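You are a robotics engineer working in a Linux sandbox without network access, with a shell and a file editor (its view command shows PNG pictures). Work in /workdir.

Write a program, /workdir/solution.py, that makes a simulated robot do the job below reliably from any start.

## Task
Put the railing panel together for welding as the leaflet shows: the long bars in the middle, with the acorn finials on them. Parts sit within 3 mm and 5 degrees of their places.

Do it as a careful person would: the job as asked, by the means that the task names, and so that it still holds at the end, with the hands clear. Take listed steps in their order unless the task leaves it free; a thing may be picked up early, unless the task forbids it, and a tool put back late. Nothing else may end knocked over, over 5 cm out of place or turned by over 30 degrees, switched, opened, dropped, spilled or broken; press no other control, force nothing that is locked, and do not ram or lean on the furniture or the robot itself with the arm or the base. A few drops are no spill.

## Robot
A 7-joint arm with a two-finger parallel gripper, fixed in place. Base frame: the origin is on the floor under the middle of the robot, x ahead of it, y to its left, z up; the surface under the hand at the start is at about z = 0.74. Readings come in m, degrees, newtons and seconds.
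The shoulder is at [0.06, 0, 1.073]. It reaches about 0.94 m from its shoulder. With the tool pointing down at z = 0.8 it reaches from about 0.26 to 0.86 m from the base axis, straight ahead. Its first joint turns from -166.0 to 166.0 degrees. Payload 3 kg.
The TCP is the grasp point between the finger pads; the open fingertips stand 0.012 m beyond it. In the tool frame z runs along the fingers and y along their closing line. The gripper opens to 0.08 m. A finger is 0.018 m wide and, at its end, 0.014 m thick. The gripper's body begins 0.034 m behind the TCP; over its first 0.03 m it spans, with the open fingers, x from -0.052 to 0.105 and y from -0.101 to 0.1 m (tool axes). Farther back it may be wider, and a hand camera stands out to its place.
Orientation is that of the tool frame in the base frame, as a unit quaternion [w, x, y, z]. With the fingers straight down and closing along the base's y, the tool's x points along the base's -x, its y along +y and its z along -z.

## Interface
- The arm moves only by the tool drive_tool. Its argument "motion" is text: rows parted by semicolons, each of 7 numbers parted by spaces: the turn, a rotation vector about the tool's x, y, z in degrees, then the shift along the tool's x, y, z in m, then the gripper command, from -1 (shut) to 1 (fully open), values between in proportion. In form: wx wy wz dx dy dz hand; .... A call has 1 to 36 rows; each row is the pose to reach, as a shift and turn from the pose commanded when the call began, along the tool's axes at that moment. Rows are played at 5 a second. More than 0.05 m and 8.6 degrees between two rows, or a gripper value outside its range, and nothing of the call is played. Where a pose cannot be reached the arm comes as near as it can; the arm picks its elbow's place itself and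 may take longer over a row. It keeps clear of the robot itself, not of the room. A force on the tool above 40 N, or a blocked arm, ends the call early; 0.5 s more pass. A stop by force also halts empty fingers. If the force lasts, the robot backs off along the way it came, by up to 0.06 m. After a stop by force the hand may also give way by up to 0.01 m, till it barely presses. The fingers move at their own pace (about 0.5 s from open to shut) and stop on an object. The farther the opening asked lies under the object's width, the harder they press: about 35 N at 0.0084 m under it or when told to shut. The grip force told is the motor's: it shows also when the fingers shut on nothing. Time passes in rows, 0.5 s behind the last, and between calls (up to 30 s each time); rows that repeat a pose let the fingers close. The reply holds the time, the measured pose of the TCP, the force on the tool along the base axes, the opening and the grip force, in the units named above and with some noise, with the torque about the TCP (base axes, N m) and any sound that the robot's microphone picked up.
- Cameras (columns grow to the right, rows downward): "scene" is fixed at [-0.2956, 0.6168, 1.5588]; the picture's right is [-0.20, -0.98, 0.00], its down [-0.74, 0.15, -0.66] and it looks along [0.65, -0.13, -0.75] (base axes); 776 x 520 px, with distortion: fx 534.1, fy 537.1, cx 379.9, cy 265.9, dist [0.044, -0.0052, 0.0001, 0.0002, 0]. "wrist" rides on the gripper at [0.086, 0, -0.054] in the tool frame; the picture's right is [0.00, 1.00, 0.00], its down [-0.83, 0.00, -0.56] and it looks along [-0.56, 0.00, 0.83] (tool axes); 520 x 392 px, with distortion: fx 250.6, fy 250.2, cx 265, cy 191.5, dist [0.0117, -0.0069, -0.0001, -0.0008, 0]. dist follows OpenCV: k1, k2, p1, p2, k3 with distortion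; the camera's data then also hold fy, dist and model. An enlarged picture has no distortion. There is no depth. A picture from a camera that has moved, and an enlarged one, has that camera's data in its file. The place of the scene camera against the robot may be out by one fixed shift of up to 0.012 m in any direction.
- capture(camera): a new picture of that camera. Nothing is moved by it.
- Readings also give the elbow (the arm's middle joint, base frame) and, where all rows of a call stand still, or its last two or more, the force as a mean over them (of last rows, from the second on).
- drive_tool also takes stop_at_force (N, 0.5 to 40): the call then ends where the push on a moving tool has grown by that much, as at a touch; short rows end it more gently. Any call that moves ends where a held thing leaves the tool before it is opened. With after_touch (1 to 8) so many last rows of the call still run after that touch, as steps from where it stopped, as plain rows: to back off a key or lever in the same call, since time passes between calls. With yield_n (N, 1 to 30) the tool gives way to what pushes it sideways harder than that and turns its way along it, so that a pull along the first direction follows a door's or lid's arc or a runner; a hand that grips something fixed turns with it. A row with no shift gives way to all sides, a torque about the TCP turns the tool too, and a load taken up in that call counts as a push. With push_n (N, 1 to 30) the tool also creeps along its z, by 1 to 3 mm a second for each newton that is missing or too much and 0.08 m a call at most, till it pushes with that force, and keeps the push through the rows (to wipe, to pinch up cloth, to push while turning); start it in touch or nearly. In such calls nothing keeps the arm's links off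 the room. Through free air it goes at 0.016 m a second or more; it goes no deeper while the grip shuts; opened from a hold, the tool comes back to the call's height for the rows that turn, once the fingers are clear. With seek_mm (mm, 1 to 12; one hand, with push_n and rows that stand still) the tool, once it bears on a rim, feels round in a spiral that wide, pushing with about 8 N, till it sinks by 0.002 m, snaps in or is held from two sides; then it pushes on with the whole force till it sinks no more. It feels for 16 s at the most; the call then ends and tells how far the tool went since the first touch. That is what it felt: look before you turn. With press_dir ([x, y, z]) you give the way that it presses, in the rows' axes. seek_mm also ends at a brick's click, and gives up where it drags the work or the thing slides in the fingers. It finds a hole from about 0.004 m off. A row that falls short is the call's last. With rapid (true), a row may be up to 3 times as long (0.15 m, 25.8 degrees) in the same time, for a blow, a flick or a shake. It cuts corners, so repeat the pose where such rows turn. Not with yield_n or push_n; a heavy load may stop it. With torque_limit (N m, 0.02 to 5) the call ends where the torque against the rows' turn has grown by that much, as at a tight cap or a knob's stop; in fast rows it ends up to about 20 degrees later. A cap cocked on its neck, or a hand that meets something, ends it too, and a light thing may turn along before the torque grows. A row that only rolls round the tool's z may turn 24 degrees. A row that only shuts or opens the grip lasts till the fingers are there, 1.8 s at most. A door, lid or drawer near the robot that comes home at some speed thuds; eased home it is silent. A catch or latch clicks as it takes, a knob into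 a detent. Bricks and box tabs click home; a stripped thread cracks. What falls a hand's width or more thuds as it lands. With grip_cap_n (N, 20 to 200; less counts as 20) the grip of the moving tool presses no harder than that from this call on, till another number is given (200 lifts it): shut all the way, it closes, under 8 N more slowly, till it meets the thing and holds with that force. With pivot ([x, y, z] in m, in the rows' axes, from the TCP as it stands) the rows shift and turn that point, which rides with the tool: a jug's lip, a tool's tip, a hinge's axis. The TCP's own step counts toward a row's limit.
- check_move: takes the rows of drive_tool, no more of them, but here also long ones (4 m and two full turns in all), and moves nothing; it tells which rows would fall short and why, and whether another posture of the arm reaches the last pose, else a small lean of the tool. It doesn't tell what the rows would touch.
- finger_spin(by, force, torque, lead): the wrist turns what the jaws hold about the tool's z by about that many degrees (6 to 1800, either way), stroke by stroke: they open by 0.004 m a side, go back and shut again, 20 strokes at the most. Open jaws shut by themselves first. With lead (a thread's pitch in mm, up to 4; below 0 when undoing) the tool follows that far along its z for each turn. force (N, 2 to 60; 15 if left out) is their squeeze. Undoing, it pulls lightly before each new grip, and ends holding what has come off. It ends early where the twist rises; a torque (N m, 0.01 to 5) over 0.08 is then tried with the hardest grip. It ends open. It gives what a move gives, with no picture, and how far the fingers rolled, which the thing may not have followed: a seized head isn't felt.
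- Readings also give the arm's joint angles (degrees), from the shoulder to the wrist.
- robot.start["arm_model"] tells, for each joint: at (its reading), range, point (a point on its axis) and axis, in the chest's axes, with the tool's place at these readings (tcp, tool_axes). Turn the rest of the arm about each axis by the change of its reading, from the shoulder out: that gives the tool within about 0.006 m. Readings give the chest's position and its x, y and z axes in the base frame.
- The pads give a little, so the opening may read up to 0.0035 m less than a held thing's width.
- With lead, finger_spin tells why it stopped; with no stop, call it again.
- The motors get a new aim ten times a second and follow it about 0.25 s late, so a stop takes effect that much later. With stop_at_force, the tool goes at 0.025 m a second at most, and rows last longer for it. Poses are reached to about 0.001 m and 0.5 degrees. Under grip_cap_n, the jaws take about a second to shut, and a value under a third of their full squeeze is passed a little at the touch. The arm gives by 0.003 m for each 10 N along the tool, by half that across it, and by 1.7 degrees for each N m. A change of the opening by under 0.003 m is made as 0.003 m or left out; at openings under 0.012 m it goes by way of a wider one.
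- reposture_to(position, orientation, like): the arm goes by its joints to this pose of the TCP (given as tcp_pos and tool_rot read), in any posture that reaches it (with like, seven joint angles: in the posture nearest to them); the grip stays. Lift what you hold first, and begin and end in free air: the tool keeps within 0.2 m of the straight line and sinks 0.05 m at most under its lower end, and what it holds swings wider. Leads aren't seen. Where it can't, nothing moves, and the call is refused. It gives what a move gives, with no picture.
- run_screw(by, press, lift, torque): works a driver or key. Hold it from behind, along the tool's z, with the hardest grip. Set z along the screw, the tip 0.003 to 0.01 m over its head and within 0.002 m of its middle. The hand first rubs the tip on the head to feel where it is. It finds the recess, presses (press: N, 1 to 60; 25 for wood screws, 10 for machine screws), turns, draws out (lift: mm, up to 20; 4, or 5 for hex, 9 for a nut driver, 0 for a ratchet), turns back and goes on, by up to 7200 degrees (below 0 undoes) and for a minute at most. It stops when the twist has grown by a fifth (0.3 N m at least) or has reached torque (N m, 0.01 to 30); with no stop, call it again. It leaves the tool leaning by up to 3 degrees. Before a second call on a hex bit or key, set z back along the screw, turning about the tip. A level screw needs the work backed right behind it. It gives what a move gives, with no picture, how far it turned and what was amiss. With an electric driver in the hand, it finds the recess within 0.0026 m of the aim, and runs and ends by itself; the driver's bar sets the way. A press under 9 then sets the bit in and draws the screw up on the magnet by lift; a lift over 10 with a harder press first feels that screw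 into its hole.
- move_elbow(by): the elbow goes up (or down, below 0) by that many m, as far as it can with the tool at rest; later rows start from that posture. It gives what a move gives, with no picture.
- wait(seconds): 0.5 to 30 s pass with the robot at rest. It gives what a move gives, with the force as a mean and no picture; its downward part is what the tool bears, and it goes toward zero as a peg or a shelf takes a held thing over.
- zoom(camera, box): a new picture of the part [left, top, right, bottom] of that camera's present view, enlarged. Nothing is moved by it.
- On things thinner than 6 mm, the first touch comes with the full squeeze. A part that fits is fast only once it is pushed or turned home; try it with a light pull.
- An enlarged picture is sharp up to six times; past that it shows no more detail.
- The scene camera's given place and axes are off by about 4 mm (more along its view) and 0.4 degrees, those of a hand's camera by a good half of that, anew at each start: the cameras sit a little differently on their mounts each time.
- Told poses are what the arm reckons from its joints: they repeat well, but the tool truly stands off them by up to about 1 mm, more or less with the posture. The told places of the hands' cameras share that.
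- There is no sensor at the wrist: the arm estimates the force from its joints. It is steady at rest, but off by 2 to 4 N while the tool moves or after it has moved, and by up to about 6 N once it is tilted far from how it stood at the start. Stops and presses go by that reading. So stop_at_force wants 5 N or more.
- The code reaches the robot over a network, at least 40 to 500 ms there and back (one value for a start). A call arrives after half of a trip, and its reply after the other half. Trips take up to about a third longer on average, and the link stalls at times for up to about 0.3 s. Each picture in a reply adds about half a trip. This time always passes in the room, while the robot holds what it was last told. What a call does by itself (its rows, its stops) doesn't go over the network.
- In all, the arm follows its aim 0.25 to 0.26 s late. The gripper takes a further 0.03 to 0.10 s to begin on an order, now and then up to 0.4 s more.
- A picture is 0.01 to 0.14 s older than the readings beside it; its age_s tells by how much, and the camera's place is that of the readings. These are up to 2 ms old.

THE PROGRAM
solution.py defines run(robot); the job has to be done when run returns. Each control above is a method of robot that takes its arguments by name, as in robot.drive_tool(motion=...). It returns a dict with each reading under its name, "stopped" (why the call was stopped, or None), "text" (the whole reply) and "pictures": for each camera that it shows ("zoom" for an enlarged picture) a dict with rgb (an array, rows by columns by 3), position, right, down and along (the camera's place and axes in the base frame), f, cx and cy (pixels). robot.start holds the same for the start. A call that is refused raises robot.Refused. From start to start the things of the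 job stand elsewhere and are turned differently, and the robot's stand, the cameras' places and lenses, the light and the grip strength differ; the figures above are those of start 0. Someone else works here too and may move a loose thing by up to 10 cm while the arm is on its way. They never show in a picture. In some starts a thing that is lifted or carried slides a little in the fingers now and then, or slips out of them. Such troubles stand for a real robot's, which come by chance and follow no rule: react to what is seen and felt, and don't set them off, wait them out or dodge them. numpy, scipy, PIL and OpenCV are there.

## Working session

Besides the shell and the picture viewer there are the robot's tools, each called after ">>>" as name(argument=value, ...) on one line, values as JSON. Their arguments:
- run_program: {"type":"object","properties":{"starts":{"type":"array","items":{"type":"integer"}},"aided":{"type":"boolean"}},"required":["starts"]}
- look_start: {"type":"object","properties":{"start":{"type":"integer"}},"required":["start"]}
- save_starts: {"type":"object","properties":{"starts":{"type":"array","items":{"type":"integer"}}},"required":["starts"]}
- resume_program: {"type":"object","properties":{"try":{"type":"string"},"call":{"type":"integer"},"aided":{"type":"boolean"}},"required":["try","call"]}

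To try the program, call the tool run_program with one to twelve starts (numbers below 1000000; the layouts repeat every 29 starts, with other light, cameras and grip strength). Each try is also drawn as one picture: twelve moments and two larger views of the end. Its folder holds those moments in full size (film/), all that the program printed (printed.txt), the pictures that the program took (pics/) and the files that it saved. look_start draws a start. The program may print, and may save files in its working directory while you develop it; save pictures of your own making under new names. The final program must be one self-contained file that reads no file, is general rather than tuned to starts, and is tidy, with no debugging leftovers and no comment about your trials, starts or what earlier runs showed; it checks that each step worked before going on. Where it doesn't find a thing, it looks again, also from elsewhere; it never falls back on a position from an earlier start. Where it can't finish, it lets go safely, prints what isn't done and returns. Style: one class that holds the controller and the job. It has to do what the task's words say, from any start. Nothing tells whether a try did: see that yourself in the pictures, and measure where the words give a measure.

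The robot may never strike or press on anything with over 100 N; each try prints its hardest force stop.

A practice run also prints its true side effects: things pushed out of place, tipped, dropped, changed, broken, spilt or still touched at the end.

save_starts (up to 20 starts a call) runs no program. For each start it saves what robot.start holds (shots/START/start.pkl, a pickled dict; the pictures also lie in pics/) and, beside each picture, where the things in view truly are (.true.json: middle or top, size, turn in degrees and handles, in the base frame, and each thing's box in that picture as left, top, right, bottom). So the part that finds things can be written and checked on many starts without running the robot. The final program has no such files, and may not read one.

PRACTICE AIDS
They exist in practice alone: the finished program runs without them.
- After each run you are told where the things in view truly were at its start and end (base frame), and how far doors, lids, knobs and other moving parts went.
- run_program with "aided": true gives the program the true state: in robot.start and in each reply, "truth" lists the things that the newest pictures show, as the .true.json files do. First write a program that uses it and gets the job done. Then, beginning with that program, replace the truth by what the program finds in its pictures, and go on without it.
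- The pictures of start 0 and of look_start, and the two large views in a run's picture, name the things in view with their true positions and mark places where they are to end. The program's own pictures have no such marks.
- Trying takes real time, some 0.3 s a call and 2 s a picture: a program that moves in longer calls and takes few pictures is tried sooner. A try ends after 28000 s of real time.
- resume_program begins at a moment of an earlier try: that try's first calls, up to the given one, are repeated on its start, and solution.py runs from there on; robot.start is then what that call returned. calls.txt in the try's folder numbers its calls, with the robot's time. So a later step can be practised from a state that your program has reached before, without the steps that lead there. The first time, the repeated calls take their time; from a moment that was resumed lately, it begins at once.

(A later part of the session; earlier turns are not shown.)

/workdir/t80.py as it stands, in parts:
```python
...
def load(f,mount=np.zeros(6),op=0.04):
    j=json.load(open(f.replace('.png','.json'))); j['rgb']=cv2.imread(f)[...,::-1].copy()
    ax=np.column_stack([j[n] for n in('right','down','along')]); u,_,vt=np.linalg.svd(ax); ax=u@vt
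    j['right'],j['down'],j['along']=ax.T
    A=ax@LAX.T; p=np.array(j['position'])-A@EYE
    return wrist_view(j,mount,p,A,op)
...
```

```bash
cd /workdir; sed -n '/^# Planning pushes/,$p' src/plan.py
```

```text
# Planning pushes for parts that the hand can't take where they lie

def is_long(body):
    return body.shape.half.max() > 0.05


def centre_line(body):
    return body.p + np.outer(np.linspace(-1, 1, 7), long_axis(body) * body.shape.half.max())


def comfort(body, points, base, table):
    """The least free room around a part on the table, and how well it lies there for the hand."""
    line = centre_line(body)
    rooms = np.minimum(np.linalg.norm(points[:, :2] - line[:, None, :2], axis=2).min(axis=1), table_inset(table, line))
    out_of_the_way = max(abs(radius_of(body.p) - 0.57) - 0.15, 0)
    ease = np.minimum(rooms, 0.09).mean() + 0.5 * min(distance(base, body.p), 0.2) - out_of_the_way
    if is_long(body):
        ease -= 2 * max(radius_of(body.p) - 0.1 * abs(long_axis(body) @ level(bearing(body.p))) - 0.73, 0)
    return rooms.min(), ease


def slid(part, p, axes, shift, yaw):
    """A pose that goes along with a part which is shifted and turned about its middle."""
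    spin = swung(yaw)
    return part.p + shift + spin @ (p - part.p), spin @ axes


def slides(part, others, base, table):
    """Shifts and turns of a part, each with the free shares of it that make the part lie better, and their gains."""
    points, along = tops(neighbours(part.p, others, 0.5)), heading_of(long_axis(part))
    present, walls = comfort(part, points, base, table)[1], points * [1, 1, 0] + part.p[2] * UP
    least_inset = min(table_inset(table, centre_line(part)).min() - 0.006, 0.03)
    least_gap = min(distance(part, walls).min() - 0.002, 0.003)
    ways = [level(along + way) for way in np.arange(0, 360, 22.5)]
    turning = itertools.product([np.zeros(3), *(0.1 * way for way in ways[::2])], (50, -50) if is_long(part) else ())
    for shift, yaw in [*((0.2 * way, 0) for way in ways), *turning]:
        gains = {0.0: 0.005}
        for t in np.linspace(0.1, 1, 10):
            body = moved(part, *slid(part, part.p, part.axes, t * shift, t * yaw))
            off_table = table_inset(table, centre_line(body)).min() < least_inset
            if off_table or clashes(body, others) or distance(body, walls).min() < least_gap:
                break
            effort = t * (0.15 * np.linalg.norm(shift) + abs(yaw) / 2000)
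            gain = comfort(body, points, base, table)[1] - present - effort
            if gain > max(gains.values()):
                gains[t] = gain
        if len(gains) > 1:
            yield shift, yaw, list(gains.items())[1:]


def touch(p, axes, opening, squeeze=None, run_up=0.0, dip=0.0, worth=0.0):
    """A way to take hold for a push: the pose and opening to come down with, and what follows there."""
    squeeze = opening if squeeze is None else squeeze
    return Record(p=p, axes=axes, opening=opening, squeeze=squeeze, run_up=run_up, dip=dip, worth=worth)


def fingertips(axes, opening):
    """The corners of the fingertips, from the TCP."""
    return finger_boxes(opening, opening)[::len(FINGER), CORNERS, range(3)].reshape(-1, 3) @ axes.T


def shoves(part, own, way, base, floor):
    """Ways to set the fingertips behind a part, to push it along a heading."""
    ahead = level(way)
    slant = abs(ahead @ long_axis(part))
    if is_long(part) and 0.2 < slant < 0.95:
        return
    broadside = is_long(part) and slant < 0.5
    rear = part.p + ahead * ((own - part.p) @ ahead).min()
    headings = np.append(way + np.arange(0, 360, 90), heading_of(base.axes[:, 1]) + np.array([0, 180]))
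    for heading, pitch in itertools.product(headings, (0, 15, -15, 26, -26, 33, -33, 42, 52)):
        axes, opening = pointing(heading, pitch), 0.05 * (broadside and abs(ahead @ level(heading)) > 0.99)
        tips = fingertips(axes, opening)
        p = rear - ahead * ((tips @ ahead).max() + 0.008)
        yield touch(np.append(p[:2], floor + 0.003 - tips[:, 2].min()), axes, opening, run_up=0.008)


def hooks(part):
    """Ways to dip the corners of the fingertips into two holes of a rail that lies flat, to draw it over the table."""
    if part.kind != "rail" or abs(part.axes[2, 2]) < 0.99:
        return
    opening = PITCH - FINGER[0, 1, 1]
    for station, about, pitch in itertools.product((0, -PITCH, PITCH), (90, 270), (20, 26, 31, 36)):
        for axes in (pointing(heading_of(long_axis(part)) + about, way * pitch) for way in (1, -1)):
            tips = fingertips(axes, opening)
            corner = tips[tips[:, 2] < tips[:, 2].min() + 1e-6].mean(axis=0)
            yield touch(part.p + station * long_axis(part) + 0.011 * UP - corner, axes, opening, dip=0.007)


def drags(part, own):
    """Ways to take a long part between the fingertips, anywhere along it, to draw it over the table."""
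    along = long_axis(part)
    if not is_long(part) or abs(along[2]) > 0.3:
        return
    opening = np.ptp(own @ level(heading_of(along) + 90)) + TIGHT_GAPE
    stations = np.linspace(-0.9, 0.9, 7)
    for station, about, pitch, depth in itertools.product(stations, (0, 180), (0, 25, -25), (0.004, 0.001)):
        axes = pointing(heading_of(along) + about, pitch)
        p = part.p + along * station * part.shape.half.max() - UP * (depth + lowest(np.zeros(3), axes, FINGER))
        yield touch(p, axes, opening, squeeze=0.0, worth=0.01 + depth - 0.005 * abs(station))


def plan_push(part, others, base, table):
    """The best way to slide a part over the table to where it lies better."""
    points, own, pushes = tops(neighbours(part.p, others, 0.5)), tops([part]), []
    grasps = [*drags(part, own), *hooks(part)]
    for shift, yaw, gains in slides(part, others, base, table):
        for start in [*grasps, *(() if yaw else shoves(part, own, heading_of(shift), base, table.z))]:
            worst = strain(start.p, start.axes)
            for t, gain in gains if worst < np.inf else ():
                push = Record(**vars(start), shift=t * shift + start.run_up * unit(shift), yaw=t * yaw)
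                worst = max(worst, strain(*slid(part, push.p, push.axes, push.shift, push.yaw)))
                pushes.append((worst - 200 * (gain + push.worth), push))

    def judge(push, _):
        push.path = [slid(part, push.p, push.axes, t * push.shift, t * push.yaw) for t in np.linspace(0.125, 1, 8)]
        stations = [((push.p, push.axes), np.vstack([points, own])), *((pose, points) for pose in push.path)]
        free = all(rise_needed(*pose, (push.opening,) * 2, 0.002, near, table.z) <= 0 for pose, near in stations)
        return (0, push) if free else (np.inf, None)

    return cheapest(pushes, judge, 40)[1]
```

```bash
cd /workdir; cat > t88.py <<'EOF'
import glob,re,pickle,numpy as np
for f in sorted(glob.glob('runs/0[1-3][0-9]_*/out.txt')):
    run=f.split('/')[1]
    if int(run[:3])<19: continue
    try: log=pickle.load(open(f.replace('out.txt','log.pkl'),'rb'))
    except Exception: continue
    x=None;feel=None
    for l in open(f):
        l=re.sub(r' +',' ',l).replace('[ ','[')
        if '=====' in l: x=l.split()[-1] if 'ring' in l else None
        if x and ' feel ' in l: feel=int(l.split()[0][1:])
        if x and 'pick ring' in l: g=re.search(r'grip (\[.*?\])',l).group(1)
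        if x and x!='0.0' and 'misfit ring' in l and feel and g=='[13. 21. 0.]':
            m=float(l.split('misfit ring')[1].split()[0])
            R=[log[feel+k]['reply'] for k in range(4)]
            print('*' if m>1 else ' ',run[:3]+run[9:],x,m,[round(r['width']*1e3,1) for r in R],[r['finger_force'] for r in R],[r['ft_force'] for r in R[:3]],[np.round((np.array(r['tcp_pos'])-R[0]['tcp_pos'])*1e3,1).tolist() for r in R[1:3]],[re.findall(r'sound.*',r['text']) for r in R if 'sound' in r['text']])
            feel=None
EOF
python3 t88.py | sort -k3,3 -s | cut -c1-230 | awk '{print}' | tail -100
```

```text
* 03057 -0.066 inf [35.7, 19.8, 19.8, 0.0] [0.1, 34.9, 34.8, 26.6] [[-3.7, -1.3, 1.9], [-3.4, -1.0, 1.9], [-4.7, -0.7, -2.3]] [[-0.1, 0.0, -0.1], [0.0, 0.5, 35.2]] []
* 01926 0.066 2.57 [19.8, 21.2, 36.4, 36.4] [34.8, 0.1, 0.0, 0.1] [[2.5, 0.8, 1.6], [2.1, 0.3, 1.4], [2.2, 0.3, 1.2]] [[-0.2, -0.3, 0.3], [-0.2, -0.3, 0.3]] []
* 02651 0.066 1.32 [20.0, 20.7, 35.9, 35.9] [38.0, 0.1, 0.0, 0.1] [[-1.1, -1.3, 0.9], [-0.4, -0.9, 1.9], [-0.5, -0.7, 1.7]] [[-0.1, 0.1, -1.2], [-0.2, 0.0, 0.1]] []
* 030118 0.066 3.14 [19.8, 20.9, 35.8, 35.8] [35.2, 0.1, 0.1, 0.0] [[-0.1, -1.3, 1.4], [0.0, -1.5, 2.2], [0.0, -1.6, 2.1]] [[0.1, -0.1, 0.2], [0.1, -0.1, 0.2]] []
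* 03059 0.066 2.18 [19.7, 20.8, 35.8, 35.8] [41.8, 0.1, 0.1, 0.0] [[0.1, 1.2, 1.1], [0.5, 1.4, 1.7], [0.5, 1.3, 1.6]] [[-0.1, 0.1, 0.0], [-0.1, 0.0, -0.1]] []
* 034246 0.066 3.36 [19.7, 20.9, 35.8, 35.8] [27.1, 0.0, 0.3, 0.1] [[0.0, 0.8, 0.5], [-0.5, -0.4, 1.1], [-0.3, -0.5, 1.1]] [[0.0, -0.2, 0.1], [0.0, -0.2, 0.2]] []
* 036209 0.066 inf [19.7, 20.7, 35.9, 35.9] [29.1, 0.1, 0.1, 0.0] [[-0.4, -0.1, -0.2], [-0.1, -0.2, 0.2], [-0.2, -0.2, 0.2]] [[0.0, 0.0, 0.7], [0.0, -0.1, 0.7]] []
  034246 -0.066 0.09 [19.7, 20.9, 35.8, 35.8] [26.9, 0.0, 0.1, 0.1] [[5.5, 3.4, 0.4], [3.3, 1.4, -0.5], [3.3, 1.4, -0.5]] [[-1.1, -0.7, -0.1], [-1.1, -0.7, -0.2]] []
  03071 0.066 0.11 [19.8, 20.8, 35.7, 35.7] [32.2, 0.1, 0.1, 0.1] [[0.1, 1.5, 1.0], [-0.2, 1.2, 1.7], [-0.2, 1.3, 1.7]] [[0.0, 0.1, -0.1], [0.0, 0.1, -0.1]] []
  030127 0.066 0.13 [19.8, 20.8, 35.8, 35.8] [32.0, 0.1, 0.1, 0.1] [[2.1, -0.1, 0.9], [2.8, 0.5, 1.9], [2.7, 0.4, 1.9]] [[-0.3, 0.0, 0.1], [-0.3, 0.0, 0.1]] []
  02712 0.066 0.14 [19.8, 20.8, 35.7, 35.7] [37.0, 0.1, 0.0, 0.1] [[1.0, 0.0, -0.1], [1.2, -0.2, 0.8], [1.2, -0.1, 0.8]] [[0.0, 0.1, -0.1], [0.0, 0.1, -0.1]] []
  02652 0.066 0.15 [19.8, 21.5, 35.5, 35.5] [24.9, 0.1, 0.0, 0.1] [[-0.6, 1.1, 0.7], [-0.4, 1.0, 1.4], [-0.5, 1.0, 1.4]] [[0.0, 0.1, -0.1], [0.0, 0.1, -0.1]] []
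  02118 0.066 0.16 [19.7, 20.8, 35.6, 35.6] [42.2, 0.2, 0.1, 0.0] [[1.7, -0.9, 1.4], [1.6, -1.1, 2.0], [1.7, -1.0, 2.1]] [[0.0, 0.0, 0.2], [0.1, 0.0, 0.2]] []
  02524 0.066 0.16 [19.8, 20.8, 35.8, 35.8] [36.2, 0.1, 0.1, 0.1] [[-1.4, 0.1, 0.0], [-1.5, 0.0, 0.4], [-1.6, -0.1, 0.4]] [[0.0, -0.1, 0.1], [0.0, -0.1, 0.1]] []
  02521 -0.066 0.18 [19.8, 20.8, 35.9, 35.9] [26.0, 0.0, 0.1, 0.0] [[1.7, 0.6, -0.2], [1.4, 0.7, 0.3], [1.5, 0.7, 0.3]] [[-0.2, 0.1, -0.5], [-0.2, 0.1, -0.4]] []
  02756 -0.066 0.18 [19.9, 20.7, 35.8, 35.8] [29.4, 0.1, 0.1, 0.1] [[0.3, -0.2, 0.6], [0.0, -0.3, 1.2], [0.2, -0.2, 1.2]] [[-0.1, 0.1, 0.1], [-0.1, 0.1, 0.1]] []
  01995 0.066 0.19 [19.7, 20.9, 35.8, 35.8] [38.5, 0.1, 0.0, 0.0] [[1.3, 0.8, 2.4], [-0.1, 1.9, 1.9], [-0.1, 2.0, 1.9]] [[-0.2, -0.1, 0.1], [-0.2, -0.1, 0.1]] []
  02520 -0.066 0.19 [19.8, 20.9, 35.8, 35.8] [25.8, 0.0, 0.1, 0.1] [[0.3, 1.1, 2.3], [0.7, 0.6, 2.4], [0.5, 0.5, 2.3]] [[-0.6, -0.2, 0.0], [-0.7, -0.2, -0.1]] []
  02650 -0.066 0.19 [19.8, 20.7, 35.7, 35.7] [34.2, 0.4, 0.1, 0.1] [[0.2, -0.8, -0.3], [0.4, -0.4, 0.0], [0.5, -0.3, -0.1]] [[0.1, 0.0, -0.2], [0.1, 0.0, -0.2]] []
  02712 -0.066 0.2 [19.8, 20.8, 35.7, 35.7] [37.0, 0.0, 0.0, 0.0] [[1.0, 1.7, -1.6], [0.7, 1.7, -1.1], [0.9, 1.7, -1.0]] [[-0.1, 0.0, 0.0], [-0.1, 0.0, 0.0]] []
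  02523 0.066 0.21 [19.8, 20.9, 35.7, 35.7] [22.5, 0.0, 0.1, 0.0] [[0.1, -1.8, -1.5], [-0.5, -2.1, -0.7], [-0.5, -2.1, -0.7]] [[0.1, -0.2, 0.3], [0.1, -0.2, 0.3]] []
  03668 0.066 0.21 [19.8, 20.7, 35.9, 35.9] [33.0, 0.1, 0.0, 0.1] [[0.0, -0.8, 1.2], [-0.1, -1.0, 1.8], [0.0, -0.7, 1.9]] [[0.0, 0.0, 0.1], [0.0, 0.0, 0.1]] []
  02651 -0.066 0.22 [20.0, 21.8, 35.9, 35.9] [37.9, 0.0, 0.1, 0.0] [[0.8, 0.0, 0.6], [0.4, -0.2, 1.0], [0.2, -0.3, 1.0]] [[-0.1, 0.1, -0.5], [-0.1, 0.1, -0.5]] []
  0276 -0.066 0.22 [19.8, 20.8, 35.8, 35.8] [24.9, 0.0, 0.1, 0.0] [[1.3, 1.4, 0.4], [1.2, 1.6, 1.1], [1.3, 1.7, 1.2]] [[0.0, 0.1, 0.3], [0.0, 0.1, 0.3]] []
  01992 0.066 0.23 [19.8, 20.9, 35.9, 35.9] [21.9, 0.1, 0.0, 0.0] [[-0.4, 0.1, -0.9], [-0.2, 0.0, -0.2], [-0.3, 0.0, -0.2]] [[0.0, 0.0, 0.1], [0.0, 0.1, 0.1]] []
  02644 0.066 0.23 [19.8, 20.8, 35.8, 35.8] [40.0, 0.1, 0.0, 0.1] [[-0.9, -0.5, 0.0], [-0.8, -0.5, 0.6], [-0.8, -0.6, 0.6]] [[0.1, -0.1, 0.2], [0.1, -0.1, 0.2]] []
  02647 0.066 0.23 [19.8, 20.9, 35.8, 35.8] [30.2, 0.0, 0.1, 0.0] [[0.1, 2.0, -1.3], [0.2, 2.0, -0.7], [0.2, 1.9, -0.7]] [[0.0, 0.0, 0.0], [-0.1, -0.1, 0.0]] []
  02754 0.066 0.25 [19.8, 20.8, 35.6, 35.6] [25.3, 0.1, 0.1, 0.2] [[0.2, -0.4, -0.3], [0.0, -0.5, 0.2], [0.0, -0.5, 0.3]] [[-0.1, -0.1, -0.2], [-0.1, -0.1, -0.2]] []
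  03074 0.066 0.26 [19.6, 20.6, 35.7, 35.7] [43.7, 0.0, 0.0, 0.0] [[1.3, -0.1, 0.1], [1.3, -0.2, 0.5], [1.6, 0.1, 0.5]] [[0.0, -0.1, 0.3], [0.0, -0.1, 0.2]] []
  0278 0.066 0.27 [19.9, 20.9, 35.9, 35.9] [24.0, 0.1, 0.1, 0.0] [[-0.5, -1.4, -1.0], [0.3, -1.7, -0.4], [0.5, -1.8, -0.3]] [[-0.1, 0.0, 0.1], [-0.1, 0.0, 0.2]] []
  0279 0.066 0.27 [19.9, 20.7, 35.8, 35.8] [38.2, 0.3, 0.1, 0.0] [[0.0, -0.1, 1.6], [0.2, -0.2, 2.4], [0.1, -0.2, 2.3]] [[0.1, -0.4, 0.3], [0.1, -0.4, 0.3]] []
  034211 0.066 0.27 [19.8, 20.9, 35.9, 35.9] [26.5, 0.0, 0.0, 0.1] [[0.0, -0.5, -1.7], [0.3, -0.6, -0.9], [0.1, -0.2, -1.0]] [[0.0, 0.0, 0.2], [0.1, 0.0, 0.2]] []
  03623 -0.066 0.27 [19.8, 20.9, 35.7, 35.7] [23.0, 0.1, 0.1, 0.1] [[-0.5, -1.6, -0.5], [-0.4, -1.5, 0.1], [-0.5, -1.6, 0.0]] [[0.0, 0.1, 0.2], [0.0, 0.1, 0.2]] []
  019100 0.066 0.28 [19.8, 20.7, 35.7, 35.7] [27.5, 0.0, 0.1, 0.0] [[-0.9, 1.6, 0.6], [-0.9, 1.6, 1.3], [-0.9, 1.7, 1.3]] [[0.1, -0.1, 0.1], [0.0, -0.1, 0.1]] []
  02115 0.066 0.28 [19.7, 20.9, 35.8, 35.8] [28.5, 0.1, 0.0, 0.0] [[0.0, 1.1, 2.2], [-0.7, 1.2, 3.2], [-0.8, 1.2, 3.2]] [[0.0, -0.1, 0.1], [0.0, -0.1, 0.1]] []
  02545 -0.066 0.28 [19.7, 20.8, 35.6, 35.6] [43.2, 0.5, 0.2, 0.0] [[0.4, -0.6, -0.4], [0.5, -0.5, 0.2], [0.4, -0.5, 0.2]] [[0.0, 0.0, -0.2], [0.0, 0.0, -0.2]] []
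  02119 0.066 0.29 [19.8, 20.8, 35.7, 35.7] [37.4, 0.0, 0.0, 0.1] [[-0.3, -0.9, 0.5], [0.2, -0.6, 1.6], [-0.1, -0.7, 1.7]] [[0.0, 0.1, -0.7], [0.0, 0.1, -0.7]] []
  02641 0.066 0.29 [19.8, 21.2, 35.3, 35.3] [23.2, 0.1, 0.0, 0.0] [[0.9, 1.4, 1.0], [0.7, 1.5, 2.3], [0.8, 1.5, 2.3]] [[0.1, -0.1, -0.1], [0.1, -0.1, -0.1]] []
  02650 0.066 0.29 [19.8, 20.7, 35.7, 35.7] [33.8, 0.2, 0.0, 0.1] [[0.4, 0.7, 1.0], [0.3, 0.6, 1.7], [0.5, 0.7, 1.7]] [[0.0, 0.1, 0.0], [0.1, 0.1, 0.0]] []
  036246 0.066 0.29 [19.7, 20.9, 35.8, 35.8] [27.4, 0.0, 0.1, 0.1] [[0.2, 0.9, -0.7], [0.2, 0.9, 0.0], [0.1, 0.9, -0.1]] [[-0.1, 0.0, 0.1], [-0.1, 0.0, 0.1]] []
  0277 0.066 0.3 [19.7, 20.9, 36.0, 36.0] [25.5, 0.4, 0.1, 0.1] [[-0.4, -0.9, 0.8], [-0.3, -1.0, 1.5], [-0.4, -1.0, 1.5]] [[0.2, -0.1, 0.2], [0.2, -0.1, 0.2]] []
  034228 0.066 0.3 [19.8, 20.8, 35.8, 35.8] [37.0, 0.0, 0.1, 0.0] [[-0.5, -0.2, -0.8], [-0.6, -0.1, -0.2], [-0.6, 0.0, -0.2]] [[0.0, 0.0, 0.2], [0.0, 0.0, 0.2]] []
  02545 0.066 0.31 [19.7, 20.8, 35.6, 35.6] [42.6, 0.1, 0.0, 0.0] [[0.8, -3.2, -1.1], [0.9, -3.3, -0.5], [0.9, -3.3, -0.5]] [[0.1, 0.0, 0.2], [0.1, 0.0, 0.2]] []
  03071 -0.066 0.32 [19.8, 20.8, 35.7, 35.7] [31.7, 0.1, 0.0, 0.1] [[1.6, 2.1, 0.6], [1.6, 2.2, 1.2], [1.5, 2.1, 1.2]] [[0.0, 0.0, -0.2], [0.0, 0.0, -0.2]] []
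  0276 0.066 0.33 [19.8, 20.8, 35.8, 35.8] [24.9, 0.0, 0.1, 0.0] [[1.0, 1.9, 0.0], [1.3, 1.8, 0.5], [1.1, 1.7, 0.7]] [[0.1, 0.0, 0.3], [0.0, 0.0, 0.2]] []
  03068 0.066 0.33 [19.8, 20.7, 35.9, 35.9] [33.5, 0.0, 0.0, 0.1] [[-1.7, -0.3, 1.2], [-1.5, -0.3, 1.5], [-1.6, -0.3, 1.6]] [[-0.1, 0.0, 0.1], [-0.1, 0.0, 0.0]] []
  02675 0.066 0.34 [19.8, 20.8, 35.7, 35.7] [33.3, 0.2, 0.0, 0.0] [[1.3, 1.7, 1.1], [1.5, 1.6, 1.7], [1.5, 1.7, 1.7]] [[0.0, 0.0, 0.0], [0.0, 0.0, 0.0]] []
  02714 0.066 0.34 [19.7, 20.7, 35.7, 35.7] [31.7, 0.2, 0.0, 0.1] [[-0.4, 0.8, -1.4], [-0.5, 0.7, -1.6], [-0.4, 0.8, -1.6]] [[0.0, 0.0, -0.1], [0.0, 0.0, -0.1]] []
  01925 0.066 0.35 [19.7, 20.9, 35.8, 35.8] [34.3, 0.0, 0.0, 0.1] [[-1.2, -1.1, 0.6], [-1.2, -1.1, 1.4], [-1.2, -1.1, 1.4]] [[0.0, 0.0, 0.1], [0.0, 0.0, 0.1]] []
  02155 0.066 0.35 [19.7, 20.8, 35.7, 35.7] [28.2, 0.0, 0.1, 0.1] [[0.4, -0.3, 2.1], [0.1, -0.2, 2.9], [0.1, -0.1, 2.8]] [[-0.1, 0.1, 0.1], [-0.1, 0.1, 0.1]] []
  02522 0.066 0.35 [19.8, 20.9, 35.6, 35.6] [39.4, 0.1, 0.1, 0.1] [[0.6, -0.8, -3.1], [1.4, -1.0, -2.6], [1.4, -1.0, -2.5]] [[0.1, -0.1, 0.1], [0.1, -0.1, 0.1]] []
  01928 -0.066 0.36 [19.8, 20.8, 35.6, 35.6] [43.1, 0.0, 0.2, 0.0] [[-0.6, 1.3, 0.1], [-0.7, 1.3, 0.7], [-0.6, 1.3, 0.9]] [[0.0, 0.0, 0.1], [0.0, 0.0, 0.1]] []
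  02647 -0.066 0.36 [19.8, 20.9, 35.8, 35.8] [30.1, 0.1, 0.2, 0.0] [[0.7, 0.0, -0.3], [0.6, 1.1, 0.3], [0.7, 1.1, 0.3]] [[-0.2, 0.2, 0.1], [-0.2, 0.2, 0.0]] []
  036246 -0.066 0.36 [19.7, 20.9, 35.8, 35.8] [26.8, 0.1, 0.0, 0.1] [[1.0, 1.4, 5.1], [1.6, 0.7, -0.9], [1.6, 0.6, -1.0]] [[-0.1, 0.1, 0.0], [-0.1, 0.1, 0.0]] []
  02649 -0.066 0.37 [19.8, 20.9, 35.9, 35.9] [30.7, 0.0, 0.0, 0.1] [[0.0, -0.8, -0.1], [-0.2, -0.8, 0.5], [-0.1, -0.7, 0.5]] [[0.0, 0.0, 0.2], [0.0, 0.0, 0.2]] []
  03057 -0.066 0.37 [19.8, 20.9, 35.7, 35.7] [34.7, 0.2, 0.1, 0.1] [[-4.2, 1.9, 1.2], [-4.4, 1.7, 1.7], [-4.3, 1.9, 1.5]] [[-0.1, -0.1, -0.1], [-0.1, -0.1, -0.2]] []
  03058 0.066 0.37 [19.7, 20.9, 35.7, 35.7] [31.6, 0.1, 0.0, 0.1] [[-1.2, 0.1, -0.4], [-1.2, -0.1, 0.1], [-1.2, -0.2, 0.1]] [[0.0, 0.1, 0.3], [0.0, 0.1, 0.3]] []
  03059 -0.066 0.37 [19.7, 20.6, 35.7, 35.7] [42.5, 0.0, 0.0, 0.1] [[-0.3, 2.8, 0.9], [-0.2, 2.6, 1.6], [-0.2, 2.9, 1.5]] [[0.1, 0.0, 0.2], [0.1, -0.1, 0.2]] []
  03623 0.066 0.37 [19.8, 20.9, 35.7, 35.7] [23.3, 0.1, 0.1, 0.1] [[0.4, -1.4, -1.9], [-0.7, -2.1, -1.8], [-0.7, -2.1, -1.7]] [[0.0, -0.1, 0.2], [0.0, -0.1, 0.2]] []
  01927 -0.066 0.38 [19.7, 20.9, 35.7, 35.7] [24.6, 0.1, 0.0, 0.0] [[2.1, -1.4, -1.2], [2.9, -1.8, -0.4], [2.8, -1.8, -0.4]] [[-0.1, 0.3, 0.6], [-0.1, 0.3, 0.6]] []
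  02753 0.066 0.38 [19.8, 20.8, 35.7, 35.7] [26.3, 0.1, 0.1, 0.1] [[-1.3, 0.9, 0.0], [-1.2, 0.9, 0.7], [-1.3, 0.9, 0.6]] [[0.0, 0.0, 0.2], [0.0, 0.0, 0.2]] []
  03074 -0.066 0.38 [19.6, 20.6, 35.7, 35.7] [44.0, 0.2, 0.2, 0.1] [[0.1, -1.1, -1.3], [0.0, -1.1, -0.6], [0.2, -1.2, -0.9]] [[0.0, 0.0, 0.3], [0.0, -0.1, 0.3]] []
  034227 0.066 0.38 [19.8, 20.9, 35.8, 35.8] [33.8, 0.4, 0.1, 0.0] [[-0.8, -0.1, -2.1], [-1.0, 0.1, -1.4], [-0.9, 0.0, -1.4]] [[-0.1, -0.1, 0.1], [0.0, -0.1, 0.1]] []
  02641 -0.066 0.39 [19.8, 20.9, 36.0, 36.0] [23.2, 0.1, 0.0, 0.1] [[1.4, -0.4, 0.9], [1.8, -0.1, 1.9], [1.6, 0.6, 2.0]] [[0.0, 0.1, -0.1], [0.0, 0.0, -0.1]] []
  02548 -0.066 0.4 [20.0, 20.8, 35.9, 35.9] [24.0, 0.0, 0.1, 0.0] [[1.3, -0.3, -0.4], [1.4, 0.2, 0.0], [1.4, 0.2, 0.0]] [[0.1, 0.0, 0.1], [0.1, 0.0, 0.1]] []
  02118 -0.066 0.42 [19.7, 20.8, 35.6, 35.6] [42.3, 0.1, 0.0, 0.1] [[0.9, 2.0, 0.0], [0.9, 2.0, 0.8], [1.0, 2.1, 0.8]] [[-0.1, 0.0, -0.1], [-0.1, 0.0, -0.1]] []
  036209 -0.066 0.42 [19.7, 20.7, 35.9, 35.9] [29.0, 0.0, 0.0, 0.1] [[0.9, 0.2, -0.9], [0.8, 0.3, -0.8], [0.8, 0.3, -1.0]] [[-0.5, -0.1, 0.8], [-0.5, -0.1, 0.7]] []
  034259 -0.066 0.43 [19.7, 20.8, 35.7, 35.7] [26.6, 0.1, 0.0, 0.1] [[-0.8, 0.4, 0.0], [-0.9, 0.4, 0.6], [-0.8, 0.4, 0.6]] [[0.1, 0.0, 0.2], [0.1, 0.0, 0.2]] []
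  01992 -0.066 0.44 [19.8, 20.9, 35.9, 35.9] [22.4, 0.1, 0.0, 0.1] [[-0.5, -0.8, -2.3], [-0.3, -1.1, -1.4], [-0.3, -1.0, -1.3]] [[-0.1, 0.0, 0.1], [0.0, 0.0, 0.1]] []
  02652 -0.066 0.45 [19.8, 20.8, 35.8, 35.8] [24.6, 0.0, 0.0, 0.1] [[0.4, 0.9, 1.7], [0.2, 0.9, 2.3], [0.4, 0.9, 2.2]] [[-0.1, 0.0, 0.1], [-0.1, -0.1, 0.0]] []
  01928 0.066 0.46 [19.8, 20.8, 35.6, 35.6] [43.7, 0.0, 0.0, 0.0] [[-0.5, 1.1, 1.9], [-0.6, 1.0, 2.6], [-0.6, 1.0, 2.5]] [[0.0, 0.0, 0.1], [-0.1, 0.0, 0.1]] []
  02119 -0.066 0.46 [19.8, 20.8, 35.7, 35.7] [36.8, 0.0, 0.1, 0.0] [[-1.3, 1.7, -1.2], [-1.4, 1.5, -0.6], [-1.4, 1.7, -0.7]] [[0.0, 0.5, 0.0], [0.0, 0.5, -0.1]] []
  02521 0.066 0.46 [19.8, 20.8, 35.9, 35.9] [25.4, 0.0, 0.0, 0.0] [[0.8, 1.4, -0.2], [0.5, 1.2, 0.5], [0.6, 1.3, 0.5]] [[-0.1, -0.1, 0.0], [-0.1, -0.1, 0.0]] []
  034202 -0.066 0.46 [19.9, 20.9, 35.9, 35.9] [21.9, 0.0, 0.1, 0.1] [[0.5, 0.4, -1.2], [0.4, 0.4, -0.6], [0.4, 0.5, -0.6]] [[0.0, -0.1, 0.1], [0.0, -0.1, 0.1]] []
  034259 0.066 0.46 [19.7, 20.8, 35.7, 35.7] [27.3, 0.0, 0.2, 0.1] [[-0.3, 0.3, 0.4], [-0.2, 0.2, 1.0], [-0.2, 0.2, 1.0]] [[0.0, -0.1, 0.1], [0.0, -0.1, 0.1]] []
  030127 -0.066 0.5 [19.8, 20.8, 35.8, 35.8] [31.7, 0.1, 0.0, 0.0] [[0.5, -1.3, -0.9], [0.3, -1.4, 0.0], [0.4, -1.4, 0.0]] [[0.2, -0.2, 0.1], [0.1, -0.2, 0.0]] []
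  03058 -0.066 0.5 [19.7, 20.9, 35.7, 35.7] [32.2, 0.1, 0.0, 0.0] [[1.9, 0.7, -1.7], [2.0, 0.6, -0.9], [1.8, 0.6, -0.9]] [[0.1, -0.1, 0.2], [0.1, -0.1, 0.2]] []
  01989 0.066 0.51 [19.9, 20.7, 35.9, 35.9] [26.9, 0.0, 0.1, 0.1] [[0.8, -1.4, 1.2], [1.1, -1.3, 1.4], [1.1, -1.1, 1.4]] [[0.0, 0.2, 0.1], [0.0, 0.2, 0.2]] []
  019100 -0.066 0.52 [19.8, 20.7, 35.7, 35.7] [26.8, 0.1, 0.1, 0.1] [[-1.0, 1.8, 0.6], [-0.5, 1.4, 0.6], [-0.4, 1.4, 0.5]] [[-0.1, -0.1, 0.0], [-0.1, -0.1, 0.0]] []
  02675 -0.066 0.52 [19.8, 20.8, 35.7, 35.7] [33.0, 0.3, 0.1, 0.1] [[1.1, -0.3, 0.6], [0.9, 0.7, 1.5], [0.8, 0.5, 1.6]] [[-0.1, 0.1, -0.4], [-0.1, 0.1, -0.4]] []
  01927 0.066 0.54 [19.7, 20.9, 35.7, 35.7] [25.0, 0.0, 0.0, 0.1] [[-0.7, -2.0, -0.7], [-0.6, -1.2, -0.5], [-0.5, -1.3, -0.4]] [[0.0, 0.0, -0.4], [0.0, 0.0, -0.4]] []
  02522 -0.066 0.55 [19.8, 20.9, 35.6, 35.6] [38.8, 0.7, 0.0, 0.1] [[1.2, -1.5, -0.5], [1.3, -1.4, 0.2], [1.2, -1.6, 0.1]] [[-0.1, 0.1, 0.0], [-0.1, 0.1, 0.0]] []
  02756 0.066 0.56 [19.9, 20.7, 35.8, 35.8] [29.1, 0.1, 0.0, 0.0] [[-0.3, -1.1, 1.0], [-0.2, -0.9, 1.7], [-0.1, -0.9, 1.6]] [[0.0, 0.0, 0.1], [0.0, 0.0, 0.1]] []
  034233 0.066 0.57 [19.8, 20.9, 35.9, 35.9] [25.8, 0.3, 0.0, 0.1] [[2.1, 1.5, 1.3], [2.0, 0.8, 1.4], [1.9, 0.9, 1.3]] [[0.2, -0.4, 0.1], [0.1, -0.4, 0.1]] []
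  02548 0.066 0.59 [19.8, 20.8, 35.9, 35.9] [24.1, 0.1, 0.0, 0.0] [[0.1, -0.6, 0.2], [0.1, -0.7, 0.8], [0.1, -0.6, 0.7]] [[0.0, -0.1, 0.0], [0.0, -0.1, 0.0]] []
  02116 -0.066 0.61 [19.8, 20.8, 35.7, 35.7] [36.1, 0.0, 0.0, 0.0] [[-0.1, 1.4, -0.4], [-0.1, 1.3, 0.0], [-0.1, 1.3, 0.0]] [[0.1, 0.0, 0.1], [0.1, 0.0, 0.1]] []
  02523 -0.066 0.64 [19.8, 20.9, 35.7, 35.7] [22.6, 0.1, 0.1, 0.0] [[-0.5, -2.1, -2.3], [-0.6, -2.1, -1.7], [-0.4, -2.2, -1.8]] [[0.0, 0.0, 0.2], [0.0, 0.0, 0.2]] []
  034202 0.066 0.65 [19.9, 20.9, 35.9, 35.9] [21.6, 0.3, 0.1, 0.1] [[0.2, 1.0, 2.2], [0.3, 1.1, 2.6], [0.1, 1.0, 2.5]] [[0.1, 0.0, 0.2], [0.0, 0.0, 0.1]] []
  034233 -0.066 0.84 [20.0, 20.9, 35.9, 35.9] [26.4, 0.1, 0.0, 0.1] [[0.0, 0.2, -1.2], [-0.1, 0.2, -0.3], [0.0, 0.2, -0.3]] [[-0.1, 0.1, 0.1], [-0.1, 0.1, 0.1]] []
  02714 -0.066 0.88 [19.8, 20.8, 35.7, 35.7] [31.2, 0.0, 0.1, 0.0] [[1.6, 0.2, 3.4], [1.5, 0.1, 4.1], [1.5, 0.1, 4.1]] [[0.1, 0.0, 0.0], [0.1, 0.0, 0.0]] []
```

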